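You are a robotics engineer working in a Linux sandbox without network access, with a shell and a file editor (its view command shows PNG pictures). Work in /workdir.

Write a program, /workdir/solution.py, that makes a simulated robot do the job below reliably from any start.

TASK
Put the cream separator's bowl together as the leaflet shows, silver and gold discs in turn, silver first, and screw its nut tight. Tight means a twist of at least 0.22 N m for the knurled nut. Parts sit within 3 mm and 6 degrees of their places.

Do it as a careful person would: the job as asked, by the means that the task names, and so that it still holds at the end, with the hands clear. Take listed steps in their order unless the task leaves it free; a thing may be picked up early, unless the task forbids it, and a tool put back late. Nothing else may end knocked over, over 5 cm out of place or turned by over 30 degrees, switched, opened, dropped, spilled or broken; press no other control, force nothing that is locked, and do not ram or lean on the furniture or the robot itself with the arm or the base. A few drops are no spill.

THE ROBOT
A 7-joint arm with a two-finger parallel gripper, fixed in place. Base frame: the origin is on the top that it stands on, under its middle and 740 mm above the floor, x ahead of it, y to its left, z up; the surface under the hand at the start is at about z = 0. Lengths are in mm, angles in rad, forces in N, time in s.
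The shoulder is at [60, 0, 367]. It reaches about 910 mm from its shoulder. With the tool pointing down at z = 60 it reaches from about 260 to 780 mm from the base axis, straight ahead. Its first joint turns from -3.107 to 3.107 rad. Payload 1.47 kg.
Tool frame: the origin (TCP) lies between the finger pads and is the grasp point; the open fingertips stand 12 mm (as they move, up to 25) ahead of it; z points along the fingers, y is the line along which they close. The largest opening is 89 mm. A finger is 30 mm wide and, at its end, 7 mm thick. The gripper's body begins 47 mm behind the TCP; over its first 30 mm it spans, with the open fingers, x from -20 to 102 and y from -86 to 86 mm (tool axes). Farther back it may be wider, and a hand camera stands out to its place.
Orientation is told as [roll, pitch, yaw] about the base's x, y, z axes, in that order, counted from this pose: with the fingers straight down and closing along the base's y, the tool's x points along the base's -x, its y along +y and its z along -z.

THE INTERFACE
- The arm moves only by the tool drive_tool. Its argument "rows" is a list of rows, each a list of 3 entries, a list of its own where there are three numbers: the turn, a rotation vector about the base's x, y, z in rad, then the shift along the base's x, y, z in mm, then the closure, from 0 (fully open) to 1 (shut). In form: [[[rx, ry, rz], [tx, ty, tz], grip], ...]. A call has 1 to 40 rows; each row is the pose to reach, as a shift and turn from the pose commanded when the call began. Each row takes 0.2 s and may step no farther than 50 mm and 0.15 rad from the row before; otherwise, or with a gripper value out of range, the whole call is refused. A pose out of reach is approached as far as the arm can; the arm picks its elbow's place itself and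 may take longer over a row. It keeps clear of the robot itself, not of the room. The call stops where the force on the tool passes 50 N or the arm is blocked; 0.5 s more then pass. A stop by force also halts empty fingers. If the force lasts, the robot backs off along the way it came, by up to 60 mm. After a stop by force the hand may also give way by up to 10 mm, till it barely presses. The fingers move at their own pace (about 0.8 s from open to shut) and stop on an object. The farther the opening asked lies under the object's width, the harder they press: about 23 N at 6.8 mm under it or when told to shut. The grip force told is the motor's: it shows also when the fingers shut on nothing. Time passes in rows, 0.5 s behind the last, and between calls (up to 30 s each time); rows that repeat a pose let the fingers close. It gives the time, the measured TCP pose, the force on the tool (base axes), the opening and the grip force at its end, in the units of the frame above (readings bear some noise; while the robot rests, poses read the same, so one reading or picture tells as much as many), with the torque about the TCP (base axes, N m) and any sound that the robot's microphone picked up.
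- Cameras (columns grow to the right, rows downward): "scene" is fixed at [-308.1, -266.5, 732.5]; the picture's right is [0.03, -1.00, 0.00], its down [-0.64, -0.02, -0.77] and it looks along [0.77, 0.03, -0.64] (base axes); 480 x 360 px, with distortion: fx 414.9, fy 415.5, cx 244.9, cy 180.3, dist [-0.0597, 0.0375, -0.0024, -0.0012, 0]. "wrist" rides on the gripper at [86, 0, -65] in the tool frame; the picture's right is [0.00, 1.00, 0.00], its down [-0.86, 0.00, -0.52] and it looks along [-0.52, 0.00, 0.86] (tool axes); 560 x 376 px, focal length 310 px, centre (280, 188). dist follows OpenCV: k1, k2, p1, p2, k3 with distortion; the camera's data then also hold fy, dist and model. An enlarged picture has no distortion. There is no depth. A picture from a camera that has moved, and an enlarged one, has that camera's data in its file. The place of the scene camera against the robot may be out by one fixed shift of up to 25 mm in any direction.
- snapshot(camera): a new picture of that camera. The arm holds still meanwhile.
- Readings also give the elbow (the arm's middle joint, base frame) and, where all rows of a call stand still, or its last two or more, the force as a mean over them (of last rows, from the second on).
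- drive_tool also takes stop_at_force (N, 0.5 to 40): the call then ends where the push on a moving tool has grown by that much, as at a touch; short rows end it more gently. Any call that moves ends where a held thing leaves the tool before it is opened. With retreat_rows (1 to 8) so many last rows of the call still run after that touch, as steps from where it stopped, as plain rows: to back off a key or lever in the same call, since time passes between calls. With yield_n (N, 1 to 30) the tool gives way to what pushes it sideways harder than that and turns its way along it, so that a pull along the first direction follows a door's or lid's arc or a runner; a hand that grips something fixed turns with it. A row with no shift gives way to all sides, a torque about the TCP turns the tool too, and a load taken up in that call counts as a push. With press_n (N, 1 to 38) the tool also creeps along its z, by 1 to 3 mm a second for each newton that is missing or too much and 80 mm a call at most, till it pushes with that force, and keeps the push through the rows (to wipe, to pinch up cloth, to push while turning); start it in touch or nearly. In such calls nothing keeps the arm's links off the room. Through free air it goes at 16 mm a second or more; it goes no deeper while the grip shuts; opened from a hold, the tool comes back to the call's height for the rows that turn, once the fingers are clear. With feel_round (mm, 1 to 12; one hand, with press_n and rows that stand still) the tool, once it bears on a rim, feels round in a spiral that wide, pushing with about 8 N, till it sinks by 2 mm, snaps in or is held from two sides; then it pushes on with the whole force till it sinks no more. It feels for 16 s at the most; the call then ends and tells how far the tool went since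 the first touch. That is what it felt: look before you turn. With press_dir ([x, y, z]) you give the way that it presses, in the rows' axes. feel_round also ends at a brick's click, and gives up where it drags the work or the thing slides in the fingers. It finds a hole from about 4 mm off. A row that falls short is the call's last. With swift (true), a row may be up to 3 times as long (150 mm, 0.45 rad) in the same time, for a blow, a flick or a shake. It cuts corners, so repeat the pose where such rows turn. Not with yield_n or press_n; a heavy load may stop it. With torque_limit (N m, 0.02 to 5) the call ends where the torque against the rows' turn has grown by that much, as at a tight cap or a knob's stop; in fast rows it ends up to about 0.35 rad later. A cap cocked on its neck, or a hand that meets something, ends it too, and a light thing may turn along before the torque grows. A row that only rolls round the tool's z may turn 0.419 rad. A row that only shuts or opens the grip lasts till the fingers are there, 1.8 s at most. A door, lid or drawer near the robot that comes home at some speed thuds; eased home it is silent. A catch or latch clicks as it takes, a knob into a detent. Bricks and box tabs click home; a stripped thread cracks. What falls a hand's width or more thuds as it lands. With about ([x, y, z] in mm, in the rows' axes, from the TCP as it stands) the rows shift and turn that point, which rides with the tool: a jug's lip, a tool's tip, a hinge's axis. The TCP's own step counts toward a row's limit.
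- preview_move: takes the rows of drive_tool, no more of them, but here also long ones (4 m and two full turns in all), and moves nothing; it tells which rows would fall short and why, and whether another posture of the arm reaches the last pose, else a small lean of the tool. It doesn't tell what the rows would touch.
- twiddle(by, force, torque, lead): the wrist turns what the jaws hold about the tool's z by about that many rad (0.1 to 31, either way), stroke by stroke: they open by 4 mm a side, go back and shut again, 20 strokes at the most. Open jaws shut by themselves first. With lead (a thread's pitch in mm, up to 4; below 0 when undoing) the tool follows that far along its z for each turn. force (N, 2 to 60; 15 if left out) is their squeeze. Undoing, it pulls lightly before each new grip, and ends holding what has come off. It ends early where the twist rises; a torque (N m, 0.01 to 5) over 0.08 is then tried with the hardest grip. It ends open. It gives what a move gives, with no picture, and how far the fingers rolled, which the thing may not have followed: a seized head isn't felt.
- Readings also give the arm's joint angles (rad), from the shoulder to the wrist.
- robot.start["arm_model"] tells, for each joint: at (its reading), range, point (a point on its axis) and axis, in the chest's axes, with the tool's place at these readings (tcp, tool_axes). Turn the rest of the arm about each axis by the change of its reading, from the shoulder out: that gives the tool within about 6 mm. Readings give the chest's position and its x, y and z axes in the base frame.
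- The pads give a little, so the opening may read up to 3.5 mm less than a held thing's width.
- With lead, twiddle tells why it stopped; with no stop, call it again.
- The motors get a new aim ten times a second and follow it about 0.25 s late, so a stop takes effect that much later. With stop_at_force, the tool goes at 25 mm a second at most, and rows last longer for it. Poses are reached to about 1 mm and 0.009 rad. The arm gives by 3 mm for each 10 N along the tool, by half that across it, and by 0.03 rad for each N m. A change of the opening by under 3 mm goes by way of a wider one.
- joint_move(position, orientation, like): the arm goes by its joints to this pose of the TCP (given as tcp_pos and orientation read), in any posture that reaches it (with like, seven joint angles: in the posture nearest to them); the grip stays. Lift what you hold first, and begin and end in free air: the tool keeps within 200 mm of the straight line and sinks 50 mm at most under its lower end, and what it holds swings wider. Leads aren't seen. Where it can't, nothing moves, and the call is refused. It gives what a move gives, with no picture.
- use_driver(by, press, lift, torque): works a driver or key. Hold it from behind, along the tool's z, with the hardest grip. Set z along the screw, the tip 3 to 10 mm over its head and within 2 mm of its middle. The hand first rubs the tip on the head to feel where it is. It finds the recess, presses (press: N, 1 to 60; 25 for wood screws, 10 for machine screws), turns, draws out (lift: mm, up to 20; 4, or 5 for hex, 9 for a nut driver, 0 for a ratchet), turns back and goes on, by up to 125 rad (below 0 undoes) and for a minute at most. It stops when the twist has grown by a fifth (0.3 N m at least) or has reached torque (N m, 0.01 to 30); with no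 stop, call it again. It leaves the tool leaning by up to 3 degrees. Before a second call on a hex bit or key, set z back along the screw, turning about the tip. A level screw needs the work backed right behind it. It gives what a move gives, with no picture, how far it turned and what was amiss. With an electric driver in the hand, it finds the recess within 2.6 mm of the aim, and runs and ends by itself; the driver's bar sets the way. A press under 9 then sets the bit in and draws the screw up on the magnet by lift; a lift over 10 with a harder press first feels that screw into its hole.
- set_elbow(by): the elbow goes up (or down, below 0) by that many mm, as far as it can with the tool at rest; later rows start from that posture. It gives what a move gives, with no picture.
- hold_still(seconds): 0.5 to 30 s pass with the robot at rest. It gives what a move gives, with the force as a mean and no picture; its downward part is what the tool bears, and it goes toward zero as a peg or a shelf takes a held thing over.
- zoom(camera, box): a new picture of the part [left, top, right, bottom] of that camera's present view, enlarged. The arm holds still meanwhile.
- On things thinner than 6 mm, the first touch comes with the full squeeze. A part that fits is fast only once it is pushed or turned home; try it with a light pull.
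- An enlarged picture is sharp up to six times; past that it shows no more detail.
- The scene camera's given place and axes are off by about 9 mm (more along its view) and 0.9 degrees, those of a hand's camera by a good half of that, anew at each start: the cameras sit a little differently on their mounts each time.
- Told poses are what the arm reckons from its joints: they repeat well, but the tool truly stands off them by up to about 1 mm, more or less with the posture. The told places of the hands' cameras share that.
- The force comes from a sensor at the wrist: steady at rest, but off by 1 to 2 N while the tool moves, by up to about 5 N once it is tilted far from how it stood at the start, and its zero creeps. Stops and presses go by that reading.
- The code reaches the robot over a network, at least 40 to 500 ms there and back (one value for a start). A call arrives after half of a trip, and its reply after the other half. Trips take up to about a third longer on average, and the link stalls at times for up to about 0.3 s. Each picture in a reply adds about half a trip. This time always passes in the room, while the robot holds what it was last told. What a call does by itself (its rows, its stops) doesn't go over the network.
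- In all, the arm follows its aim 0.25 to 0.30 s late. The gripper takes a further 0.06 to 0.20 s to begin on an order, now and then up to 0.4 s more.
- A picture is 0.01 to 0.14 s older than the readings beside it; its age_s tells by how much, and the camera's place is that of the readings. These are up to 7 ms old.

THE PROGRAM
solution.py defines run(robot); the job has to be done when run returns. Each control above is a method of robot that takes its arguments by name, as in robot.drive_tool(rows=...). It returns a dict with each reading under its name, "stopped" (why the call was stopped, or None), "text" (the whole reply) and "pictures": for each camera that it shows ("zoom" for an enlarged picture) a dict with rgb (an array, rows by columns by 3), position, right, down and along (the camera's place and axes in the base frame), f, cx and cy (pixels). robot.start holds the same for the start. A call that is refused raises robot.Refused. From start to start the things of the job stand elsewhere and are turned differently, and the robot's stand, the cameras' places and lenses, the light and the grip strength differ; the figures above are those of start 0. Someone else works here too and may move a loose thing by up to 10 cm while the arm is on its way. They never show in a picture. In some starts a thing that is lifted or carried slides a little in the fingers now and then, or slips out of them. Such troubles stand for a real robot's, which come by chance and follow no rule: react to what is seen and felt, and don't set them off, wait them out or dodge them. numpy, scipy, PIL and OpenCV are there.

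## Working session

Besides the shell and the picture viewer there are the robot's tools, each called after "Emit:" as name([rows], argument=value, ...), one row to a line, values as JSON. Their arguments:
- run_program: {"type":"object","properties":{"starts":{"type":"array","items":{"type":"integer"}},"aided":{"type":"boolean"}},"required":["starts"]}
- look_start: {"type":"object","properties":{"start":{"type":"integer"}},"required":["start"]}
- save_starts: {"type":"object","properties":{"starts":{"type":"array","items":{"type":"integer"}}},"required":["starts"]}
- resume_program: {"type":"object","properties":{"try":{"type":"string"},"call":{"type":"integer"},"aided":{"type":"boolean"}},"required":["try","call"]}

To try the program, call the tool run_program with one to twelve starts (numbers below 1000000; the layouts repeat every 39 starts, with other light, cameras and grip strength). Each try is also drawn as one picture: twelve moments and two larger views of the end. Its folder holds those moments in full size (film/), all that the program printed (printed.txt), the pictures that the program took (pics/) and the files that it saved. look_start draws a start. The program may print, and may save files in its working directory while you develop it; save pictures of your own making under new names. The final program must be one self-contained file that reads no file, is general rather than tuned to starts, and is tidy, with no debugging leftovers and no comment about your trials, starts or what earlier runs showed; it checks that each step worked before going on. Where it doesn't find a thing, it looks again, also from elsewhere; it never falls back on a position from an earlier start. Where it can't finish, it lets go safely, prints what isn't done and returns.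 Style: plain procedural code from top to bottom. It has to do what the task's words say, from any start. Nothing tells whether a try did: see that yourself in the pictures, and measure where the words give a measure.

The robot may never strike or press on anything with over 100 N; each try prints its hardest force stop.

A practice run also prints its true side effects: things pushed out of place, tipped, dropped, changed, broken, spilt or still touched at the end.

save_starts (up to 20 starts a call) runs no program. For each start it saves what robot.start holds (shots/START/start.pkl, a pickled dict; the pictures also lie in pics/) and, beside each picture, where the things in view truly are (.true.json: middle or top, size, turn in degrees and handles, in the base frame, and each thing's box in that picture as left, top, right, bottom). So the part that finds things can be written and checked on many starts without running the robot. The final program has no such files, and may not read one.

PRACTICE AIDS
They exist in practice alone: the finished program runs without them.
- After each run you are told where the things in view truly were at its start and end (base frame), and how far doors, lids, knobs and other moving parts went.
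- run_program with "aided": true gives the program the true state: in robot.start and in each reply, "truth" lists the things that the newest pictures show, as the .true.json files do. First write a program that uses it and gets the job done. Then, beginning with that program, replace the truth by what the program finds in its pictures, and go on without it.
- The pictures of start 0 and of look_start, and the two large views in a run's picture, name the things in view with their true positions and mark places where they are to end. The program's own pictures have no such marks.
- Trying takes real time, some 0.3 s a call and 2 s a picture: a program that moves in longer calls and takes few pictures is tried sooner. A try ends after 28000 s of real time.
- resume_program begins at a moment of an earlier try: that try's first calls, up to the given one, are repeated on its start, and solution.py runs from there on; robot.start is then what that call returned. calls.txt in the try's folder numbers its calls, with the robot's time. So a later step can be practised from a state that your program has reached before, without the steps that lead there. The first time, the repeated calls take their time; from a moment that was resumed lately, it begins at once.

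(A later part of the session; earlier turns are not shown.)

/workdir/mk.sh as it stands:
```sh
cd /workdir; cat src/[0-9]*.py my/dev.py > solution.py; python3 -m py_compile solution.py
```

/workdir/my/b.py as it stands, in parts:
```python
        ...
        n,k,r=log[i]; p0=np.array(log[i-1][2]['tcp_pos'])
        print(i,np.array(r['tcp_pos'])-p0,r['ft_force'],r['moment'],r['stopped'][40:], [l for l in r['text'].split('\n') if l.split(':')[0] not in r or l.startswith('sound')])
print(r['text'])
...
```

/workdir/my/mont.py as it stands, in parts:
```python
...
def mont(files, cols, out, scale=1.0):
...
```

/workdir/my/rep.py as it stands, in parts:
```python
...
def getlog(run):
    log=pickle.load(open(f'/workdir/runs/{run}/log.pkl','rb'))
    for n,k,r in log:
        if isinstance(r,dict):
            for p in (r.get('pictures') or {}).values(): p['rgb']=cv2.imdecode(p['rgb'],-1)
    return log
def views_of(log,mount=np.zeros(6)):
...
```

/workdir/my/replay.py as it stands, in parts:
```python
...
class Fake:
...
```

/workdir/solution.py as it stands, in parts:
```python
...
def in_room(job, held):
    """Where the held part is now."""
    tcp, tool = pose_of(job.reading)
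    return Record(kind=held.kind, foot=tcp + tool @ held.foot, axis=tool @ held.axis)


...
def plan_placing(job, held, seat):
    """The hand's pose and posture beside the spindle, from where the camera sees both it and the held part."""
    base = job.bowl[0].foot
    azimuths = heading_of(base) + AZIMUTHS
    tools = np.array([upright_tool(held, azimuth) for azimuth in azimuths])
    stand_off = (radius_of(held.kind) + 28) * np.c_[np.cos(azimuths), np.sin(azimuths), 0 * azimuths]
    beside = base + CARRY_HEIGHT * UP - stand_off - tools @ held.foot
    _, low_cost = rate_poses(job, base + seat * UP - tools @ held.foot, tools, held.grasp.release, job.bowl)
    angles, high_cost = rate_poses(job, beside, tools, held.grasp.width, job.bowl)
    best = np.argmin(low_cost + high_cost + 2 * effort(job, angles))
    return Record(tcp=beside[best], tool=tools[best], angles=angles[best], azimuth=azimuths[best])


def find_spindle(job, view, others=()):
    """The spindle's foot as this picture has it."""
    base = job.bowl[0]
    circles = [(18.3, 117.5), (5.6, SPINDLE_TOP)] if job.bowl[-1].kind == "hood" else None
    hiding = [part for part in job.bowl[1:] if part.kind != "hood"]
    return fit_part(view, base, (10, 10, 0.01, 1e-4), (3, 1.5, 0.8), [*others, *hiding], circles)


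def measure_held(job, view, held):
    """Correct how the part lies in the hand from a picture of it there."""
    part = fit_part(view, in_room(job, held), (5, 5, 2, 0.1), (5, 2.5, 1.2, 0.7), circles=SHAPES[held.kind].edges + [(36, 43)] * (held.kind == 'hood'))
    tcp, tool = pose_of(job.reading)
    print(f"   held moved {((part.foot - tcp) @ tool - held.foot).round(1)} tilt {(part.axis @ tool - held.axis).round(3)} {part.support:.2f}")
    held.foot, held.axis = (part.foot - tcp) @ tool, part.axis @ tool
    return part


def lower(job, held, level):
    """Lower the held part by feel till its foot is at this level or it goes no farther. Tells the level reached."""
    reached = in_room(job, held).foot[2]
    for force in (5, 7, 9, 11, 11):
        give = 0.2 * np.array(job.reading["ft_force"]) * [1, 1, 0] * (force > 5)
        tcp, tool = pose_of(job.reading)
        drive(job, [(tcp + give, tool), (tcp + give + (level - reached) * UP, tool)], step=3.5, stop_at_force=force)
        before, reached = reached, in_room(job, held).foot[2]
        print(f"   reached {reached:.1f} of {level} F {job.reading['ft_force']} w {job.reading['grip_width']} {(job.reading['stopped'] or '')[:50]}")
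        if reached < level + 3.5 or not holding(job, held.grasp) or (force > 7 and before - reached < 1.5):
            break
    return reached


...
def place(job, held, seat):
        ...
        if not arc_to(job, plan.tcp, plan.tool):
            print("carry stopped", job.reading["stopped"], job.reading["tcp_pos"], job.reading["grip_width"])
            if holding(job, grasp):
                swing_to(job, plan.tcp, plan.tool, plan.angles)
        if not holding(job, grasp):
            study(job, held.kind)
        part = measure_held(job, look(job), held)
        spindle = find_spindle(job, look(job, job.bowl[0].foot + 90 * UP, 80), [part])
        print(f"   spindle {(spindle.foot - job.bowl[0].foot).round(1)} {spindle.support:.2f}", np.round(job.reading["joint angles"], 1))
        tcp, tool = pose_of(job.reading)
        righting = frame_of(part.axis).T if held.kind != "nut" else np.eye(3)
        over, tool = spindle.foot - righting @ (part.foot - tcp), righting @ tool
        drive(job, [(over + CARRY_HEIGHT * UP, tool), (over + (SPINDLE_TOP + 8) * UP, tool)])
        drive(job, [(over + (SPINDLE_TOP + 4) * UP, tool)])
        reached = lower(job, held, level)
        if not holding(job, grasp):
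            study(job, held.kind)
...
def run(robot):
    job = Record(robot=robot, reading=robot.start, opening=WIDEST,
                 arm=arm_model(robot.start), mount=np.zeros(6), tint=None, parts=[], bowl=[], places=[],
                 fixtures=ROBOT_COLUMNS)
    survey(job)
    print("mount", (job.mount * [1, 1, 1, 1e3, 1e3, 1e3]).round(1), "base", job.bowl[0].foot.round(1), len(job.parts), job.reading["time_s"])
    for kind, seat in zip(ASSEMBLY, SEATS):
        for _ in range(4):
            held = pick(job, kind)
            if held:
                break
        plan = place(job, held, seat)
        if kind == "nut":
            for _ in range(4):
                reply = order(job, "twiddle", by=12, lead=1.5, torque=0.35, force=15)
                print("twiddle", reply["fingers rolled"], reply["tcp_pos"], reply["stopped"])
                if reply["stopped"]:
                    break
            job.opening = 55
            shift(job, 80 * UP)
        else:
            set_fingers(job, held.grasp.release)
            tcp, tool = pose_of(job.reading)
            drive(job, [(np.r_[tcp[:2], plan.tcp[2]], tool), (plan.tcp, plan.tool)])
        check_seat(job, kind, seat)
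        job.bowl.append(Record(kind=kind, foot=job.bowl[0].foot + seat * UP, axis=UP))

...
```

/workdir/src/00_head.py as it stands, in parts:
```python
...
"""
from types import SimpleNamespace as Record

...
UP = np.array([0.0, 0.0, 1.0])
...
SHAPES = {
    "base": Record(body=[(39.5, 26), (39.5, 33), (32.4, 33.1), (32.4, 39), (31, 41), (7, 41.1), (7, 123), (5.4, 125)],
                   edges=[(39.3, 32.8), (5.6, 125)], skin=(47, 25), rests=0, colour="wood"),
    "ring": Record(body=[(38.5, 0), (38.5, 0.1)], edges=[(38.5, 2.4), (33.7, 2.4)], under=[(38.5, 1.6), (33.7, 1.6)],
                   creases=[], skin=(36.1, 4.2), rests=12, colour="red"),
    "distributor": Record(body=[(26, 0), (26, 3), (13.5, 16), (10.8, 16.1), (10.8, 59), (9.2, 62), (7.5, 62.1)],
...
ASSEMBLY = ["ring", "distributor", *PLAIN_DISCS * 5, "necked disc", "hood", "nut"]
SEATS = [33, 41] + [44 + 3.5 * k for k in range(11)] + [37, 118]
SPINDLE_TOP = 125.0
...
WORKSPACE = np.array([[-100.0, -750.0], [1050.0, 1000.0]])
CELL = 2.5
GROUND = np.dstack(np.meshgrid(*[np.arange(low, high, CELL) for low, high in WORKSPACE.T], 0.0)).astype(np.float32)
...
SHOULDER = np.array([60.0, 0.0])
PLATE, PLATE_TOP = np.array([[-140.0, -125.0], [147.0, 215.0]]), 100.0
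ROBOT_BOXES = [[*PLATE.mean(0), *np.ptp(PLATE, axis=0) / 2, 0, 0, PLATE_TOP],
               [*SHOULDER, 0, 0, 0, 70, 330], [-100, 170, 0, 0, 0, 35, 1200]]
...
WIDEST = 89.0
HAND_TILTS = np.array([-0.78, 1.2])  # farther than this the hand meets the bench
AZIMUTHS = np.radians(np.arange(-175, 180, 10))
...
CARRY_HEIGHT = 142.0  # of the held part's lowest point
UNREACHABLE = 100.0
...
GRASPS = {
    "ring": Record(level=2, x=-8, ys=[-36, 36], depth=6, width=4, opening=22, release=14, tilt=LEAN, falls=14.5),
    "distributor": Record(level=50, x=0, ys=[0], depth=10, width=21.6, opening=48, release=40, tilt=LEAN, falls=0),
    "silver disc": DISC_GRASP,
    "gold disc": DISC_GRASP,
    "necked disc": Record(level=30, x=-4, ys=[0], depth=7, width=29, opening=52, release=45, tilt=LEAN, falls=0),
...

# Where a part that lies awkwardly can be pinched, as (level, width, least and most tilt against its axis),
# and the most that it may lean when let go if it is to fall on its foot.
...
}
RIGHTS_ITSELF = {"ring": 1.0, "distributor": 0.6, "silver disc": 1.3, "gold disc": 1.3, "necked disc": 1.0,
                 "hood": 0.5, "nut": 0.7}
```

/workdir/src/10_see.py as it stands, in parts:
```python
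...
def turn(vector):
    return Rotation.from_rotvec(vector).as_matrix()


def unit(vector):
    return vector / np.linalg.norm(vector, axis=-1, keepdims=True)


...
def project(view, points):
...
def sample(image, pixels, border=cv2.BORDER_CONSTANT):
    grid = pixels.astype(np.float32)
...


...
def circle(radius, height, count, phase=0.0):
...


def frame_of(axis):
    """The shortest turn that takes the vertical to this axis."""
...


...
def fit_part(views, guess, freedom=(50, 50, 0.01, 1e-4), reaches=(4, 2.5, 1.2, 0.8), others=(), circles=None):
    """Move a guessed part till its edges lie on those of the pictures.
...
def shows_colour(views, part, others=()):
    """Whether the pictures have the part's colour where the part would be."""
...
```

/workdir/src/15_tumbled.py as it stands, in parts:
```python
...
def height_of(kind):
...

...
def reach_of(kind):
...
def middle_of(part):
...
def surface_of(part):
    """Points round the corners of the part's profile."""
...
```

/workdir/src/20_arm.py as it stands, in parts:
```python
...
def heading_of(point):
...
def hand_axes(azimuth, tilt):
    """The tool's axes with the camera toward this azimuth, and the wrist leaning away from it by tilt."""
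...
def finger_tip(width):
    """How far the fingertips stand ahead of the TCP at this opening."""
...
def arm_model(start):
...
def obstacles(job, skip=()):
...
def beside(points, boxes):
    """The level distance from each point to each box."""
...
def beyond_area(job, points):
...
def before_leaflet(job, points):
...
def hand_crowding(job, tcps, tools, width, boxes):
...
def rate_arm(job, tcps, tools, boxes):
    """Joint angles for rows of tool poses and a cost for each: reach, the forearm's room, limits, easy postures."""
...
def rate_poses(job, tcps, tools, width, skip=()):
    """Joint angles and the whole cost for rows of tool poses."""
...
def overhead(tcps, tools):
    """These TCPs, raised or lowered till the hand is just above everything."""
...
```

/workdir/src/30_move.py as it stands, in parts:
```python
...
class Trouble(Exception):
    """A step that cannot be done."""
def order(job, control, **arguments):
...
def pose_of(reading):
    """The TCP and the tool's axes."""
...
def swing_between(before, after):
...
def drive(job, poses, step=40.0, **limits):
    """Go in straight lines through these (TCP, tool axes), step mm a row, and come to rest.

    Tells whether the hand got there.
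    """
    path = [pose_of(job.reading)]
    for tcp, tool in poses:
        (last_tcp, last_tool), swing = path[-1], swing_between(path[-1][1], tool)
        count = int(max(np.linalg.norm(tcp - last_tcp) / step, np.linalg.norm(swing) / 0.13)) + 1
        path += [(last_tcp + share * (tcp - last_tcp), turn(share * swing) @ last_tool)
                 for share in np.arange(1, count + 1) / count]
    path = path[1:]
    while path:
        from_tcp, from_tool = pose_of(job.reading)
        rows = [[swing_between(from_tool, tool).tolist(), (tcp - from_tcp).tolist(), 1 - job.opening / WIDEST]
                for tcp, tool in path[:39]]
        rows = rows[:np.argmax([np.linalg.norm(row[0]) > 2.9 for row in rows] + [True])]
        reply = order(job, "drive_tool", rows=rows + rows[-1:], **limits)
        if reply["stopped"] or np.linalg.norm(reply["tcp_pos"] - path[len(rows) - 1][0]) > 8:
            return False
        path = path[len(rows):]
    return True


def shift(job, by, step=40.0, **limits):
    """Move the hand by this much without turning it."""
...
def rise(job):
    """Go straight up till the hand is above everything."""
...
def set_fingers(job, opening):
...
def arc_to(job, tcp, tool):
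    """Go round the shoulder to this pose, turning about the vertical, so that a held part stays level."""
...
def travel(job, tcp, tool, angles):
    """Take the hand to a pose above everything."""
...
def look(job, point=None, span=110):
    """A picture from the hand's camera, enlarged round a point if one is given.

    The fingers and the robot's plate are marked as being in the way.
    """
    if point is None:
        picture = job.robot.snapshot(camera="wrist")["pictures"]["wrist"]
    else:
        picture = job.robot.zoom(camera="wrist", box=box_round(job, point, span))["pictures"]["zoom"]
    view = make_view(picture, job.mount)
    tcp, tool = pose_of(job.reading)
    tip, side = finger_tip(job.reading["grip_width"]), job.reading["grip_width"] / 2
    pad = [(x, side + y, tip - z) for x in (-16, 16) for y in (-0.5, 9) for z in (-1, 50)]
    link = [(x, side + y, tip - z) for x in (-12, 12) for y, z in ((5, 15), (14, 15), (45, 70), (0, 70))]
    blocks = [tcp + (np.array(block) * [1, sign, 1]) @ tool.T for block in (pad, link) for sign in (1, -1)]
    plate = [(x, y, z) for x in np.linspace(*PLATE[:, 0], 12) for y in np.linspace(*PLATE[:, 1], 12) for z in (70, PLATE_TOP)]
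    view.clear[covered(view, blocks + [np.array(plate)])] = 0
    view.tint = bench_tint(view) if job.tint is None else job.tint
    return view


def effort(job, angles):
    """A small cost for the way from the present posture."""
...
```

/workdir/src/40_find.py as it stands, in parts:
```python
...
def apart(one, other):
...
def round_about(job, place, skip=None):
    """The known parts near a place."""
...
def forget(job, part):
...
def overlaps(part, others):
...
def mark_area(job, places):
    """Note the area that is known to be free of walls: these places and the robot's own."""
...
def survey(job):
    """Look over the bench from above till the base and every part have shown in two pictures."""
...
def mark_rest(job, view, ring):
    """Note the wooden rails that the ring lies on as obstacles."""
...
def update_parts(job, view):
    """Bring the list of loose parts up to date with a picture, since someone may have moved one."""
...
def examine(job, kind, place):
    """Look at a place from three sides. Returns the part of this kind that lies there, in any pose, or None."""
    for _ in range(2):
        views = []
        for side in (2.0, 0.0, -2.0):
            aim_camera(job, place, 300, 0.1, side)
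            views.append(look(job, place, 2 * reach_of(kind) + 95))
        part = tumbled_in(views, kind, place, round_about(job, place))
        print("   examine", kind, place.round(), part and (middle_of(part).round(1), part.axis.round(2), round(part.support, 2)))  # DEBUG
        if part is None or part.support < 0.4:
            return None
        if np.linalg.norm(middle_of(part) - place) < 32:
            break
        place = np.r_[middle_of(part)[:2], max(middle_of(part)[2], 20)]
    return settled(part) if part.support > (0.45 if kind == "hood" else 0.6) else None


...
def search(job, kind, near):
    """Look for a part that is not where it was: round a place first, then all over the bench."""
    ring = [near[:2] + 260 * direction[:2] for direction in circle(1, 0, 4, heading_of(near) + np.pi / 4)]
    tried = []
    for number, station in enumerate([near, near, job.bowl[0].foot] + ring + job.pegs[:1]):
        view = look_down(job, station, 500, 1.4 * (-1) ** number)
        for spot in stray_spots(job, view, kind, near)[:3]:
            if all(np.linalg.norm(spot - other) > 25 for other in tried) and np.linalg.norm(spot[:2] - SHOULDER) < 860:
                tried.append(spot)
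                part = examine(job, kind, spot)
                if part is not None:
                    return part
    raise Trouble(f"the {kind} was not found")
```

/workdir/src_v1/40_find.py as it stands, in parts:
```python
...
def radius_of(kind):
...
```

```bash
cd /workdir; python3 - <<'E'
p='src/00_head.py'; s=open(p).read()
a=s.index('# Where a part that lies awkwardly'); b=s.index('RIGHTS_ITSELF = ')
s=s[:a]+'''# Where a part that lies awkwardly can be pinched, as (level, width, the level under which it is wider),
# and the most that it may lean when let go if it is to fall on its foot.
PINCHES = {
    "ring": [(2, 4, -np.inf)],
    "distributor": [(48, 21.6, 17), (1.5, 52, -np.inf)],
    "silver disc": [(1, 60, -np.inf)],
    "gold disc": [(1, 60, -np.inf)],
    "necked disc": [(31, 29, 17), (1, 60, -np.inf)],
    "hood": [(77, 37.2, 63), (32, 72, -np.inf)],
    "nut": [(7, 33.5, -np.inf)],
}
'''+s[b:]
open(p,'w').write(s)
p='src/40_find.py'; s=open(p).read()
s=s.replace('''    """Look for a part that is not where it was: round a place first, then all over the bench."""
    ring = [near[:2] + 260 * direction[:2] for direction in circle(1, 0, 4, heading_of(near) + np.pi / 4)]
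    tried = []
    for number, station in enumerate([near, near, job.bowl[0].foot] + ring + job.pegs[:1]):''','''    """Look for a part that is not where it was: round a place first, then all over the bench. Returns it or None."""
    base, tried = job.bowl[0].foot, []
    for number, station in enumerate([near, near, base, *job.pegs[:1], *(base + circle(280, 0, 5, heading_of(base)))]):''')
s=s.replace('''    raise Trouble(f"the {kind} was not found")
''','''    return None
''')
open(p,'w').write(s)
E
cat > src/50_job.py <<'E'


# ---------------------------------------------------------------- picking up

def held_point(grasp, y):
    return np.array([grasp.x, y, finger_tip(grasp.width) - grasp.depth])


def rescue_grasps(kind):
    """Every way to pinch a part, with a cost for a shallow bite and for a lean that the hand could not undo."""
    radii, heights = np.array(SHAPES[kind].body).T
    grasps = []
    for (level, width, floor), tilt in product(PINCHES[kind], np.arange(-31, 32) / 10):
        lean = abs(tilt - np.clip(tilt, *HAND_TILTS))
        toward_palm = (radii * abs(np.sin(tilt)) + (heights - level) * np.cos(tilt)).max()
        for x, depth in ((0, 9), (-7, 6), (7, 6), (0, 4), (-10, 3), (10, 3), (0, 1.2)):
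            pad = [level + (side - x) * np.sin(tilt) - (depth - back) * np.cos(tilt) for side in (-15, 15) for back in (0, 35)]
            if min(pad) > floor and toward_palm + depth < finger_tip(width) + 43:
                cost = 30 / (1 + min(depth, 15 - abs(x))) + 12 * lean + 30 * (lean > RIGHTS_ITSELF[kind])
                grasps.append(Record(level=level, x=x, ys=GRASPS[kind].ys, depth=depth, width=width,
                                     opening=width + 16, tilt=tilt, cost=cost))
    return grasps


def grasp_options(job, part, grasp, y, boxes):
    """The hand's poses for this grasp round the part's axis, rated by the room that the hand has."""
    spot, point = part.foot + grasp.level * part.axis, held_point(grasp, y)
    tools = frame_of(part.axis) @ hand_axes(heading_of(spot) + AZIMUTHS, grasp.tilt)
    tools = tools[(tools[:, 2, 2] < -0.3) & (np.abs(tools[:, 2, 1]) < 0.55)]
    if not len(tools):
        return []
    tcps = spot - tools @ point
    costs, depths = hand_crowding(job, tcps, tools, grasp.opening, boxes)
    tips = tcps[:, 2] + tools[:, 2, 2] * finger_tip(grasp.width) - np.abs(tools[:, 2, :2]) @ [15, grasp.width / 2 + 5]
    shut_depths = np.maximum(hand_crowding(job, tcps, tools, grasp.width, boxes)[1], -tips)
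    costs += 10 * shut_depths + getattr(grasp, "cost", 0)
    for failed in job.failed:
        costs += 20 * ((tools * failed).sum((1, 2)) > 2.75)
    return [Record(grasp=grasp, point=point, tcp=tcp, tool=tool, cost=cost, depth=depth)
            for tcp, tool, cost, depth in zip(tcps, tools, costs, np.maximum(depths, shut_depths))]


def best_grasp(job, part, grasps):
    """The best of these grasps: the hand's pose at the part, and its pose and posture high above it."""
    boxes = obstacles(job, [part])
    options = [option for grasp in grasps for y in grasp.ys for option in grasp_options(job, part, grasp, y, boxes)]
    options.sort(key=lambda option: option.cost)
    options = options[:150] + options[150:1500:9]
    if not options:
        return Record(cost=np.inf, depth=np.inf)
    tcps, tools = (np.array([getattr(option, name) for option in options]) for name in ("tcp", "tool"))
    angles, high_cost = rate_poses(job, overhead(tcps, tools), tools, WIDEST)
    costs = [option.cost for option in options] + rate_arm(job, tcps, tools, boxes)[1] + high_cost
    best = np.argmin(costs + effort(job, angles))
    return Record(**{**vars(options[best]), "cost": costs[best], "angles": angles[best]})


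def plan_grasp(job, part):
    """The grasp for the way onto the spindle if there is room and reach for it, else one to move the part with."""
    plan = best_grasp(job, part, [GRASPS[part.kind]])
    if plan.depth > 1 or plan.cost > UNREACHABLE:
        plan = min(plan, best_grasp(job, part, rescue_grasps(part.kind)), key=lambda plan: plan.cost)
    return plan


def holding(job, grasp):
    return max(grasp.width - 4.5, 1.2) < job.reading["grip_width"] < grasp.width + 4


def take_hold(job, part):
    """One try at gripping a part where it lies. Returns how it lies in the hand, or None."""
    plan, tumbled = plan_grasp(job, part), getattr(part, "tumbled", False)
    travel(job, overhead(plan.tcp, plan.tool), plan.tool, plan.angles)
    set_fingers(job, WIDEST if part.kind == "ring" else plan.grasp.opening)
    view = look(job)
    update_parts(job, view)
    if not any(part is other for other in job.parts):
        return None
    if part.kind == "ring" and not tumbled:
        mark_rest(job, view, part)
    plan = plan_grasp(job, part)
    grasp, tool = plan.grasp, plan.tool
    job.failed.append(tool)
    print(f"pick {part.kind} at {part.foot.round(1)} cost {plan.cost:.1f} depth {plan.depth:.1f} grasp {grasp.level, grasp.x, grasp.depth, float(grasp.tilt)} z {tool[2].round(2)}")  # DEBUG
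    back = unit(UP - tool[2, 1] * tool[:, 1])
    before = plan.tcp + 42 * back
    if np.linalg.norm(swing_between(pose_of(job.reading)[1], tool)) > 0.3:
        travel(job, overhead(before, tool), tool, plan.angles)
    job.opening = grasp.opening
    if not (drive(job, [(overhead(before, tool), tool), (before + 80 * tumbled * UP, tool)])
            and (not tumbled or drive(job, [(before, tool)], step=5, stop_at_force=6))):
        return None

    freedom = (20, 20, 0.01, 1e-4) if not tumbled else (2.5, 2.5, 0.01, 1e-4) if abs(part.axis[2]) == 1 else (2, 2, 2, 0.03)
    close = fit_part([look(job)], part, freedom, (4, 2, 1, 0.8), round_about(job, part.foot, part))
    tcp = close.foot + grasp.level * close.axis - tool @ plan.point
    print(f"   close {(tcp - plan.tcp).round(1)} {close.support:.2f} shown {close.shown:.2f}")  # DEBUG
    if close.support < (0.3 if tumbled else 0.5):
        return None
    drive(job, [(tcp + 36 * back, tool), (tcp, tool)], step=5, stop_at_force=4)
    short = (job.reading["tcp_pos"] - tcp) @ back
    if short < grasp.depth + 3:
        set_fingers(job, 0)
    print(f"   short {short:.1f} width {job.reading['grip_width']} F {job.reading['ft_force']}")  # DEBUG
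    if not holding(job, grasp):
        return None
    forget(job, part)
    job.failed.pop()
    if not tumbled and part.foot[2] > 0:
        job.perches.append(close.foot)
    tcp, tool = pose_of(job.reading)
    axis = close.axis @ tool
    foot = (close.foot + grasp.level * close.axis - tcp) @ tool * [1, 0, 1] + [0, plan.point[1], 0] - grasp.level * axis
    return Record(kind=part.kind, grasp=grasp, foot=foot, axis=axis)


def in_room(job, held):
    """Where the held part is now."""
    tcp, tool = pose_of(job.reading)
    return Record(kind=held.kind, foot=tcp + tool @ held.foot, axis=tool @ held.axis,
                  tumbled=held.grasp is not GRASPS[held.kind])


def lift(job, held):
    """Lift the held part above everything, clear of the robot's plate. Tells whether it came along."""
    part = in_room(job, held)
    tcp, tool = pose_of(job.reading)
    away = part.foot[:2] - np.clip(part.foot[:2], *PLATE)
    away = np.r_[unit(away) * max(radius_of(held.kind) + 18 - np.linalg.norm(away), 0), 0]
    height = max(CARRY_HEIGHT - surface_of(part)[:, 2].min(), 30)
    free = drive(job, [(tcp + (height if on_spindle(job, part) else 25) * UP, tool)], step=5, stop_at_force=12)
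    if free and not on_spindle(job, part):
        free = drive(job, [(tcp + 28 * UP + away, tool), (tcp + height * UP + away, tool)], step=25)
    return free and holding(job, held.grasp)


def measure_held(job, held):
    """Correct how the part lies in the hand, since it may have slid. Returns it, or None if it isn't made out."""
    view, guess = look(job), in_room(job, held)
    tcp, tool = pose_of(job.reading)
    circles = None if guess.tumbled else SHAPES[held.kind].edges + [(36, 43)] * (held.kind == "hood")
    part = fit_part([view], guess, (5, 5, 2, 0.1), (5, 2.5, 1.2, 0.7), circles=circles)
    if part.support < 0.55:
        pinch = guess.foot + held.grasp.level * guess.axis
        for angle, x, z in product((-0.4, -0.2, 0, 0.2, 0.4), (-6, 0, 6), (-4, 0, 4, 8)):
            axis = turn(angle * tool[:, 1]) @ guess.axis
            slid = Record(**{**vars(guess), "foot": pinch + tool @ [x, 0, z] - held.grasp.level * axis, "axis": axis})
            slid = fit_part([view], slid, (5, 5, 3, 0.15), (5, 2.5, 1.2, 0.7), circles=circles)
            part = slid if slid.support > max(part.support, 0.55) and slid.shown > 0.3 else part
    print(f"   held moved {((part.foot - tcp) @ tool - held.foot).round(1)} tilt {(part.axis @ tool - held.axis).round(3)} {part.support:.2f}")  # DEBUG
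    if part.support < 0.4:
        return None
    held.foot, held.axis = (part.foot - tcp) @ tool, part.axis @ tool
    return part


def let_go(job, opening):
    set_fingers(job, opening)
    rise(job)


# ---------------------------------------------------------------- setting down for a better grip

def free_spots(job):
    """Places on the bench with the most room round them."""
    spots = GROUND[::12, ::12].reshape(-1, 3).astype(float)
    room = np.min([beside(spots, obstacles(job)).min(1), before_leaflet(job, spots), 110 - beyond_area(job, spots)], axis=0)
    worth = (np.minimum(room, 130) - np.abs(np.linalg.norm(spots[:, :2] - SHOULDER, axis=1) - 480) / 6
             - 200 * (beyond_area(job, spots) > 20))
    best = []
    for spot in spots[np.argsort(-worth)[:60]]:
        if all(np.linalg.norm(spot - other) > 50 for other in best):
            best.append(spot)
    return best[:6]


def resting_tcp(held, tool, spot):
    """Where the TCP is when the held part, with the hand turned so, rests on this spot."""
    part = Record(kind=held.kind, foot=tool @ held.foot, axis=tool @ held.axis)
    return spot - np.r_[middle_of(part)[:2], surface_of(part)[:, 2].min()]


def plan_setting_down(job, held):
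    """Where and how to set the held part down as upright as can be: on its peg or rest, else on the bench."""
    upright, rests = np.arctan2(held.axis[0], -held.axis[2]), SHAPES[held.kind].rests
    perches = [foot for foot in job.perches if rests and abs(foot[2] - rests) < 1
               and not overlaps(Record(kind=held.kind, foot=foot), job.parts)]
    options = []
    for tilt in {float(np.clip(upright, *share * HAND_TILTS)) for share in (1, 0.92, 0.75)}:
        lean = abs(tilt - upright)
        for spot, azimuth in product(perches[-1:] * int(lean == 0) + free_spots(job), AZIMUTHS[::2]):
            tool = upright_tool(held, azimuth, tilt) if lean == 0 else hand_axes(azimuth, tilt)
            cost = 12 * lean + 30 * (lean > RIGHTS_ITSELF[held.kind]) + 30 * (spot[2] < rests)
            options.append(Record(spot=spot, tool=tool, tcp=resting_tcp(held, tool, spot), cost=cost))
    tcps, tools = (np.array([getattr(option, name) for option in options]) for name in ("tcp", "tool"))
    angles, high_cost = rate_poses(job, overhead(tcps, tools) + 40 * UP, tools, held.grasp.width)
    costs = [option.cost for option in options] + rate_poses(job, tcps, tools, held.grasp.opening)[1] + high_cost
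    best = np.argmin(costs + effort(job, angles))
    return Record(**{**vars(options[best]), "cost": costs[best], "angles": angles[best]})


def set_down(job, held):
    """Set the held part down by feel. One that still leans is rolled over its lowest edge toward upright."""
    plan = plan_setting_down(job, held)
    tool = plan.tool
    tcp, _ = pose_of(job.reading)
    shift(job, np.maximum(overhead(*pose_of(job.reading)) + 40 * UP - tcp, 0))
    travel(job, overhead(plan.tcp, tool) + 40 * UP, tool, plan.angles)
    if not holding(job, held.grasp):
        return
    measure_held(job, held)
    tcp = resting_tcp(held, tool, plan.spot)
    print(f"set down at {plan.spot.round(1)} cost {plan.cost:.1f} z {tool[2].round(2)} axis {(tool @ held.axis).round(2)}")  # DEBUG
    if drive(job, [(overhead(tcp, tool), tool), (tcp + 45 * UP, tool)], step=30):
        drive(job, [(tcp - 3 * UP, tool)], step=4, stop_at_force=4)
    part = in_room(job, held)
    print(f"   lowest {surface_of(part)[:, 2].min():.1f} w {job.reading['grip_width']} {job.reading['stopped']}"[:70])  # DEBUG
    if part.axis[2] < 0.9 and holding(job, held.grasp):
        edge = min(surface_of(part), key=lambda point: point[2])
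        lever = part.foot + held.grasp.level * part.axis - edge
        shift(job, turn(0.3 * unit(np.cross(part.axis, UP))) @ lever - lever - 1.5 * UP, step=3, stop_at_force=12)
        print(f"   rolled {job.reading['tcp_pos']} w {job.reading['grip_width']} F {job.reading['ft_force']} {job.reading['stopped']}"[:120])  # DEBUG


# ---------------------------------------------------------------- putting on the spindle

def on_spindle(job, part):
    return apart(part, job.bowl[0]) < (20 if part.kind == "ring" else 12)


def upright_tool(held, azimuth, tilt):
    """Tool axes, at about this azimuth and tilt, with which the held part stands upright."""
    tool = hand_axes(azimuth, tilt)
    return frame_of(tool @ held.axis).T @ tool


def plan_placing(job, held, level):
    """The hand's pose and posture beside the spindle, from where the camera sees both it and the held part."""
    base = job.bowl[0].foot
    azimuths = heading_of(base) + AZIMUTHS
    tools = np.array([upright_tool(held, azimuth, held.grasp.tilt) for azimuth in azimuths])
    stand_off = (radius_of(held.kind) + 28) * np.c_[np.cos(azimuths), np.sin(azimuths), 0 * azimuths]
    waiting = base + CARRY_HEIGHT * UP - stand_off - tools @ held.foot
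    _, low_cost = rate_poses(job, base + level * UP - tools @ held.foot, tools, held.grasp.release, job.bowl)
    angles, high_cost = rate_poses(job, waiting, tools, held.grasp.width, job.bowl)
    best = np.argmin(low_cost + high_cost + 2 * effort(job, angles))
    return Record(tcp=waiting[best], tool=tools[best], angles=angles[best])


def find_spindle(job, view, others=()):
    """The spindle's foot as this picture has it."""
    circles = [(18.3, 117.5), (5.6, SPINDLE_TOP)] if job.bowl[-1].kind == "hood" else None
    hiding = [part for part in job.bowl[1:] if part.kind != "hood"]
    return fit_part([view], job.bowl[0], (10, 10, 0.01, 1e-4), (3, 1.5, 0.8), [*others, *hiding], circles)


def lower(job, held, level):
    """Lower the held part by feel till its foot is at this level or it goes no farther. Tells the level reached."""
    reached = in_room(job, held).foot[2]
    for force in (5, 7, 9, 11, 11):
        give = 0.2 * np.array(job.reading["ft_force"]) * [1, 1, 0] * (force > 5)
        tcp, tool = pose_of(job.reading)
        drive(job, [(tcp + give, tool), (tcp + give + (level - reached) * UP, tool)], step=3.5, stop_at_force=force)
        before, reached = reached, in_room(job, held).foot[2]
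        print(f"   reached {reached:.1f} of {level} F {job.reading['ft_force']} w {job.reading['grip_width']} {(job.reading['stopped'] or '')[:30]}")  # DEBUG
        if reached < level + 3.5 or not holding(job, held.grasp) or (force > 7 and before - reached < 1.5):
            break
    return reached


def nut_has_caught(job):
    """Set the held nut on the thread, feeling round if need be, and try it with a light pull."""
    for feel in (False, True):
        shift(job, -14 * UP, step=2, stop_at_force=6)
        if feel:
            order(job, "drive_tool", rows=[[[0, 0, 0], [0, 0, 0], 1]] * 10, press_n=10, feel_round=5)
        print("   nut on", job.reading["tcp_pos"], job.reading["ft_force"], job.reading["grip_width"], (job.reading["stopped"] or "")[:150])  # DEBUG
        if not holding(job, GRASPS["nut"]):
            return False
        height = job.reading["tcp_pos"][2]
        shift(job, 5 * UP, step=1, stop_at_force=5)
        print("   pull", job.reading["tcp_pos"], job.reading["ft_force"], (job.reading["stopped"] or "")[:60])  # DEBUG
        if job.reading["stopped"] and job.reading["tcp_pos"][2] < height + 3.5 and holding(job, GRASPS["nut"]):
            return True
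    return False


def screw_down(job):
    """Screw the nut down and tight. One that binds on the way is undone again. Tells whether it is home."""
    rolled, height = 0.0, job.reading["tcp_pos"][2]
    for _ in range(5):
        reply = order(job, "twiddle", by=12, lead=1.5, torque=0.35, force=15)
        rolled += reply["fingers rolled"]
        print("   twiddle", reply["fingers rolled"], reply["tcp_pos"], reply["stopped"])  # DEBUG
        if reply["stopped"]:
            break
    tight = "torque" in (reply["stopped"] or "")
    if tight and rolled < 20:
        reply = order(job, "twiddle", by=-rolled - 4, lead=-1.5, force=15)
        print("   undo", reply["fingers rolled"], reply["tcp_pos"], reply["stopped"], reply["grip_width"])  # DEBUG
    return tight and rolled >= 20 and reply["tcp_pos"][2] < height - 4.5


def put_on(job, held, seat):
    """Bring the held part over the spindle and down to its seat. Tells whether it was left there."""
    grasp = held.grasp
    level = seat + (grasp.falls or -1.5)
    for _ in range(3):
        plan = plan_placing(job, held, level)
        if not arc_to(job, plan.tcp, plan.tool) and holding(job, grasp):
            travel(job, plan.tcp, plan.tool, plan.angles)
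        part = measure_held(job, held) if holding(job, grasp) else None
        if part is None or abs(np.arctan2(held.axis[0], -held.axis[2]) - grasp.tilt) > (0.2 if grasp.tilt else 0.08):
            return False
        spindle = find_spindle(job, look(job, job.bowl[0].foot + 90 * UP, 80), [part])
        print(f"   spindle {(spindle.foot - job.bowl[0].foot).round(1)} {spindle.support:.2f}")  # DEBUG
        tcp, tool = pose_of(job.reading)
        righting = frame_of(part.axis).T if grasp.tilt else np.eye(3)
        over, tool = spindle.foot - righting @ (part.foot - tcp), righting @ tool
        if not (drive(job, [(over + CARRY_HEIGHT * UP, tool), (over + (SPINDLE_TOP + 9) * UP, tool)])
                and drive(job, [(over + (SPINDLE_TOP + 6) * UP, tool)])):
            return False
        home = nut_has_caught(job) if held.kind == "nut" else lower(job, held, level) < level + 4
        if home and holding(job, grasp):
            home = held.kind != "nut" or screw_down(job)
            if home:
                set_fingers(job, grasp.release)
                tcp, tool = pose_of(job.reading)
                drive(job, [(np.r_[tcp[:2], plan.tcp[2]], tool), (plan.tcp, plan.tool)])
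            return home
        if not (holding(job, grasp) and lift(job, held)):
            return False
    return False


def seated(job, part, seat, within):
    return apart(part, job.bowl[0]) < 4 and abs(part.foot[2] - seat - 1) < within and part.axis[2] > 0.995


def looks_seated(job, kind, seat):
    """Whether a picture from beside the spindle shows the part on its seat."""
    view = look(job, job.bowl[0].foot + 80 * UP, 95)
    base = find_spindle(job, view)
    guess = Record(kind=kind, foot=base.foot + seat * UP, axis=UP)
    part = fit_part([view], guess, (1.5, 1.5, 4, 0.1), (3, 1.5, 0.8), job.bowl[:2])
    print(f"   seat {(part.foot - guess.foot).round(1)} tilt {part.axis[:2].round(3)} {part.support:.2f}")  # DEBUG
    return part.support > 0.45 and seated(job, part, seat, 5) and shows_colour([view], part, job.bowl[:2])


# ---------------------------------------------------------------- the job

def find_again(job, kind, seat, place):
    """Find a part that has left the hand or has been touched, starting where it was last, and list it."""
    rise(job)
    set_fingers(job, WIDEST)
    base = job.bowl[0].foot
    if np.linalg.norm(place[:2] - base[:2]) < 30:
        place = base + (seat + height_of(kind) / 2 + 15) * UP
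    else:
        place = np.r_[place[:2], max(reach_of(kind) - 8, 24)]
    part = examine(job, kind, place) or search(job, kind, place)
    if part is not None:
        part.stray = True
        job.parts.append(part)
        mark_area(job, [part.foot])


def next_part(job, kind):
    """The part of this kind to take next: a stray one, else the nearest to the bowl."""
    return min([part for part in job.parts if part.kind == kind], default=None,
               key=lambda part: apart(part, job.bowl[0]) - 1000 * getattr(part, "stray", False))


def fit_on(job, kind, seat):
    """Put a part of this kind on the bowl, and go on till it is seen to sit there."""
    job.failed = []
    for _ in range(12):
        if next_part(job, kind) is None:
            find_again(job, kind, seat, pose_of(job.reading)[0])
        part = next_part(job, kind)
        if part is None:
            raise Trouble(f"the {kind} was not found")
        if seated(job, part, seat, 4) and (kind != "nut" or job.tight):
            forget(job, part)
            return
        held = take_hold(job, part)
        if held is None:
            let_go(job, max(job.opening, GRASPS[kind].opening))
            if any(part is other for other in job.parts):
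                forget(job, part)
                find_again(job, kind, seat, middle_of(part))
            continue
        if kind == "nut" and on_spindle(job, part) and nut_has_caught(job):
            job.tight = screw_down(job)
        elif lift(job, held):
            if held.grasp is GRASPS[kind] and put_on(job, held, seat):
                job.tight = kind == "nut"
                if looks_seated(job, kind, seat):
                    return
            elif holding(job, held.grasp) and (in_room(job, held).foot[2] > SPINDLE_TOP + 12 or lift(job, held)):
                set_down(job, held)
        print("LEFT", kind, in_room(job, held).foot.round(), job.reading["grip_width"], job.reading["stopped"])  # DEBUG
        place = middle_of(in_room(job, held))
        set_fingers(job, held.grasp.opening)
        find_again(job, kind, seat, place)
    raise Trouble(f"the {kind} could not be put on")


def run(robot):
    job = Record(robot=robot, reading=robot.start, opening=WIDEST, arm=arm_model(robot.start), mount=np.zeros(6),
                 tint=None, parts=[], bowl=[], places=[], pegs=[], fixtures=list(ROBOT_BOXES), rest=[],
                 leaflet=np.full(GROUND.shape[:2], 400, np.float32), tight=False)
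    try:
        survey(job)
        print("mount", (job.mount * [1, 1, 1, 1e3, 1e3, 1e3]).round(1), "base", job.bowl[0].foot.round(1), len(job.parts), job.reading["time_s"])  # DEBUG
        for kind, seat in zip(ASSEMBLY, SEATS):
            fit_on(job, kind, seat)
            job.bowl.append(Record(kind=kind, foot=job.bowl[0].foot + seat * UP, axis=UP))
        print("The bowl is together and its nut is tight.")
    except Trouble as trouble:
        print(f"Stopped: {trouble}. Not put on: {', '.join(ASSEMBLY[len(job.bowl[1:]):])}.")
    let_go(job, WIDEST)
E
sed -i 's/^from types import SimpleNamespace as Record/from itertools import product\nfrom types import SimpleNamespace as Record/' src/00_head.py
sh mk.sh; cd my; cat > t.py <<'E'
from replay import *
from mont import mont
import lib
ims=[]
for run in ['012_start0','011_start1','011_start5','011_start7','011_start9','011_start15']:
    log=getlog(run); f=Fake(log)
    job = Record(robot=f, reading=f.start, opening=WIDEST, arm=arm_model(f.start), mount=np.zeros(6),tint=None, parts=[], bowl=[], places=[], pegs=[], fixtures=list(ROBOT_BOXES), rest=[],leaflet=np.full(GROUND.shape[:2], 400, np.float32), tight=False)
    ld=lib.look_down; views=[]
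    def look_down2(job,place,h,side=None):
        if job.parts:   # the ring station is not in these logs: use the look before the ring's pick
            V=views_of(log[:30],job.mount); v=V[[k for k in sorted(V) if k>f.i][0]]; v.tint=job.tint
        else: v=ld(job,place,h,side)
        views.append(v); return v
    lib.look_down=look_down2; lib.survey(job); lib.look_down=ld
    ring=[p for p in job.parts if p.kind=='ring'][0]; mark_rest(job,views[-1],ring)
    tot=0;n=0
    for v in views:
        uv=project(v,GROUND); c=sample(v.clear,uv)[...,None]>.99; tot=tot+sample(v.rgb,uv)*c; n=n+c
    im=np.clip((tot/np.maximum(n,1))[:,:,::-1]*1.2,0,255).astype(np.uint8)
    im[abs(job.leaflet)<3]=(0,0,255); im[(abs(beside(GROUND,np.array(job.fixtures+job.rest)))<1.5).any(-1)]=(0,255,0); im[abs(beyond_area(job,GROUND))<1.5]=(255,0,255)
    for s in free_spots(job): cv2.circle(im,tuple(((s[:2]-WORKSPACE[0])/CELL).astype(int)),4,(255,255,0),-1)
    c=((job.bowl[0].foot[:2]+job.pegs[0])/2-WORKSPACE[0])/CELL
    ims.append(cv2.warpAffine(im,np.float32([[1.5,0,300-1.5*c[0]],[0,-1.5,280+1.5*c[1]]]),(600,560)))
    job.failed=[]
    print(run,len(job.parts),[(p.kind[:4],round(pl.cost),round(pl.depth,1)) for p in job.parts for pl in [best_grasp(job,p,[GRASPS[p.kind]])] if pl.cost>8])
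mont(ims,3,'/tmp/a.png')
E
python3 t.py
```

```text
012_start0 15 [('gold', 10, np.float64(0.0))]
011_start1 15 []
011_start5 15 [('neck', 8, np.float64(0.0))]
011_start7 15 [('ring', 12, np.float64(0.0))]
011_start9 15 [('ring', 9, np.float64(0.0))]
011_start15 15 [('nut', 12, np.float64(0.0))]
```

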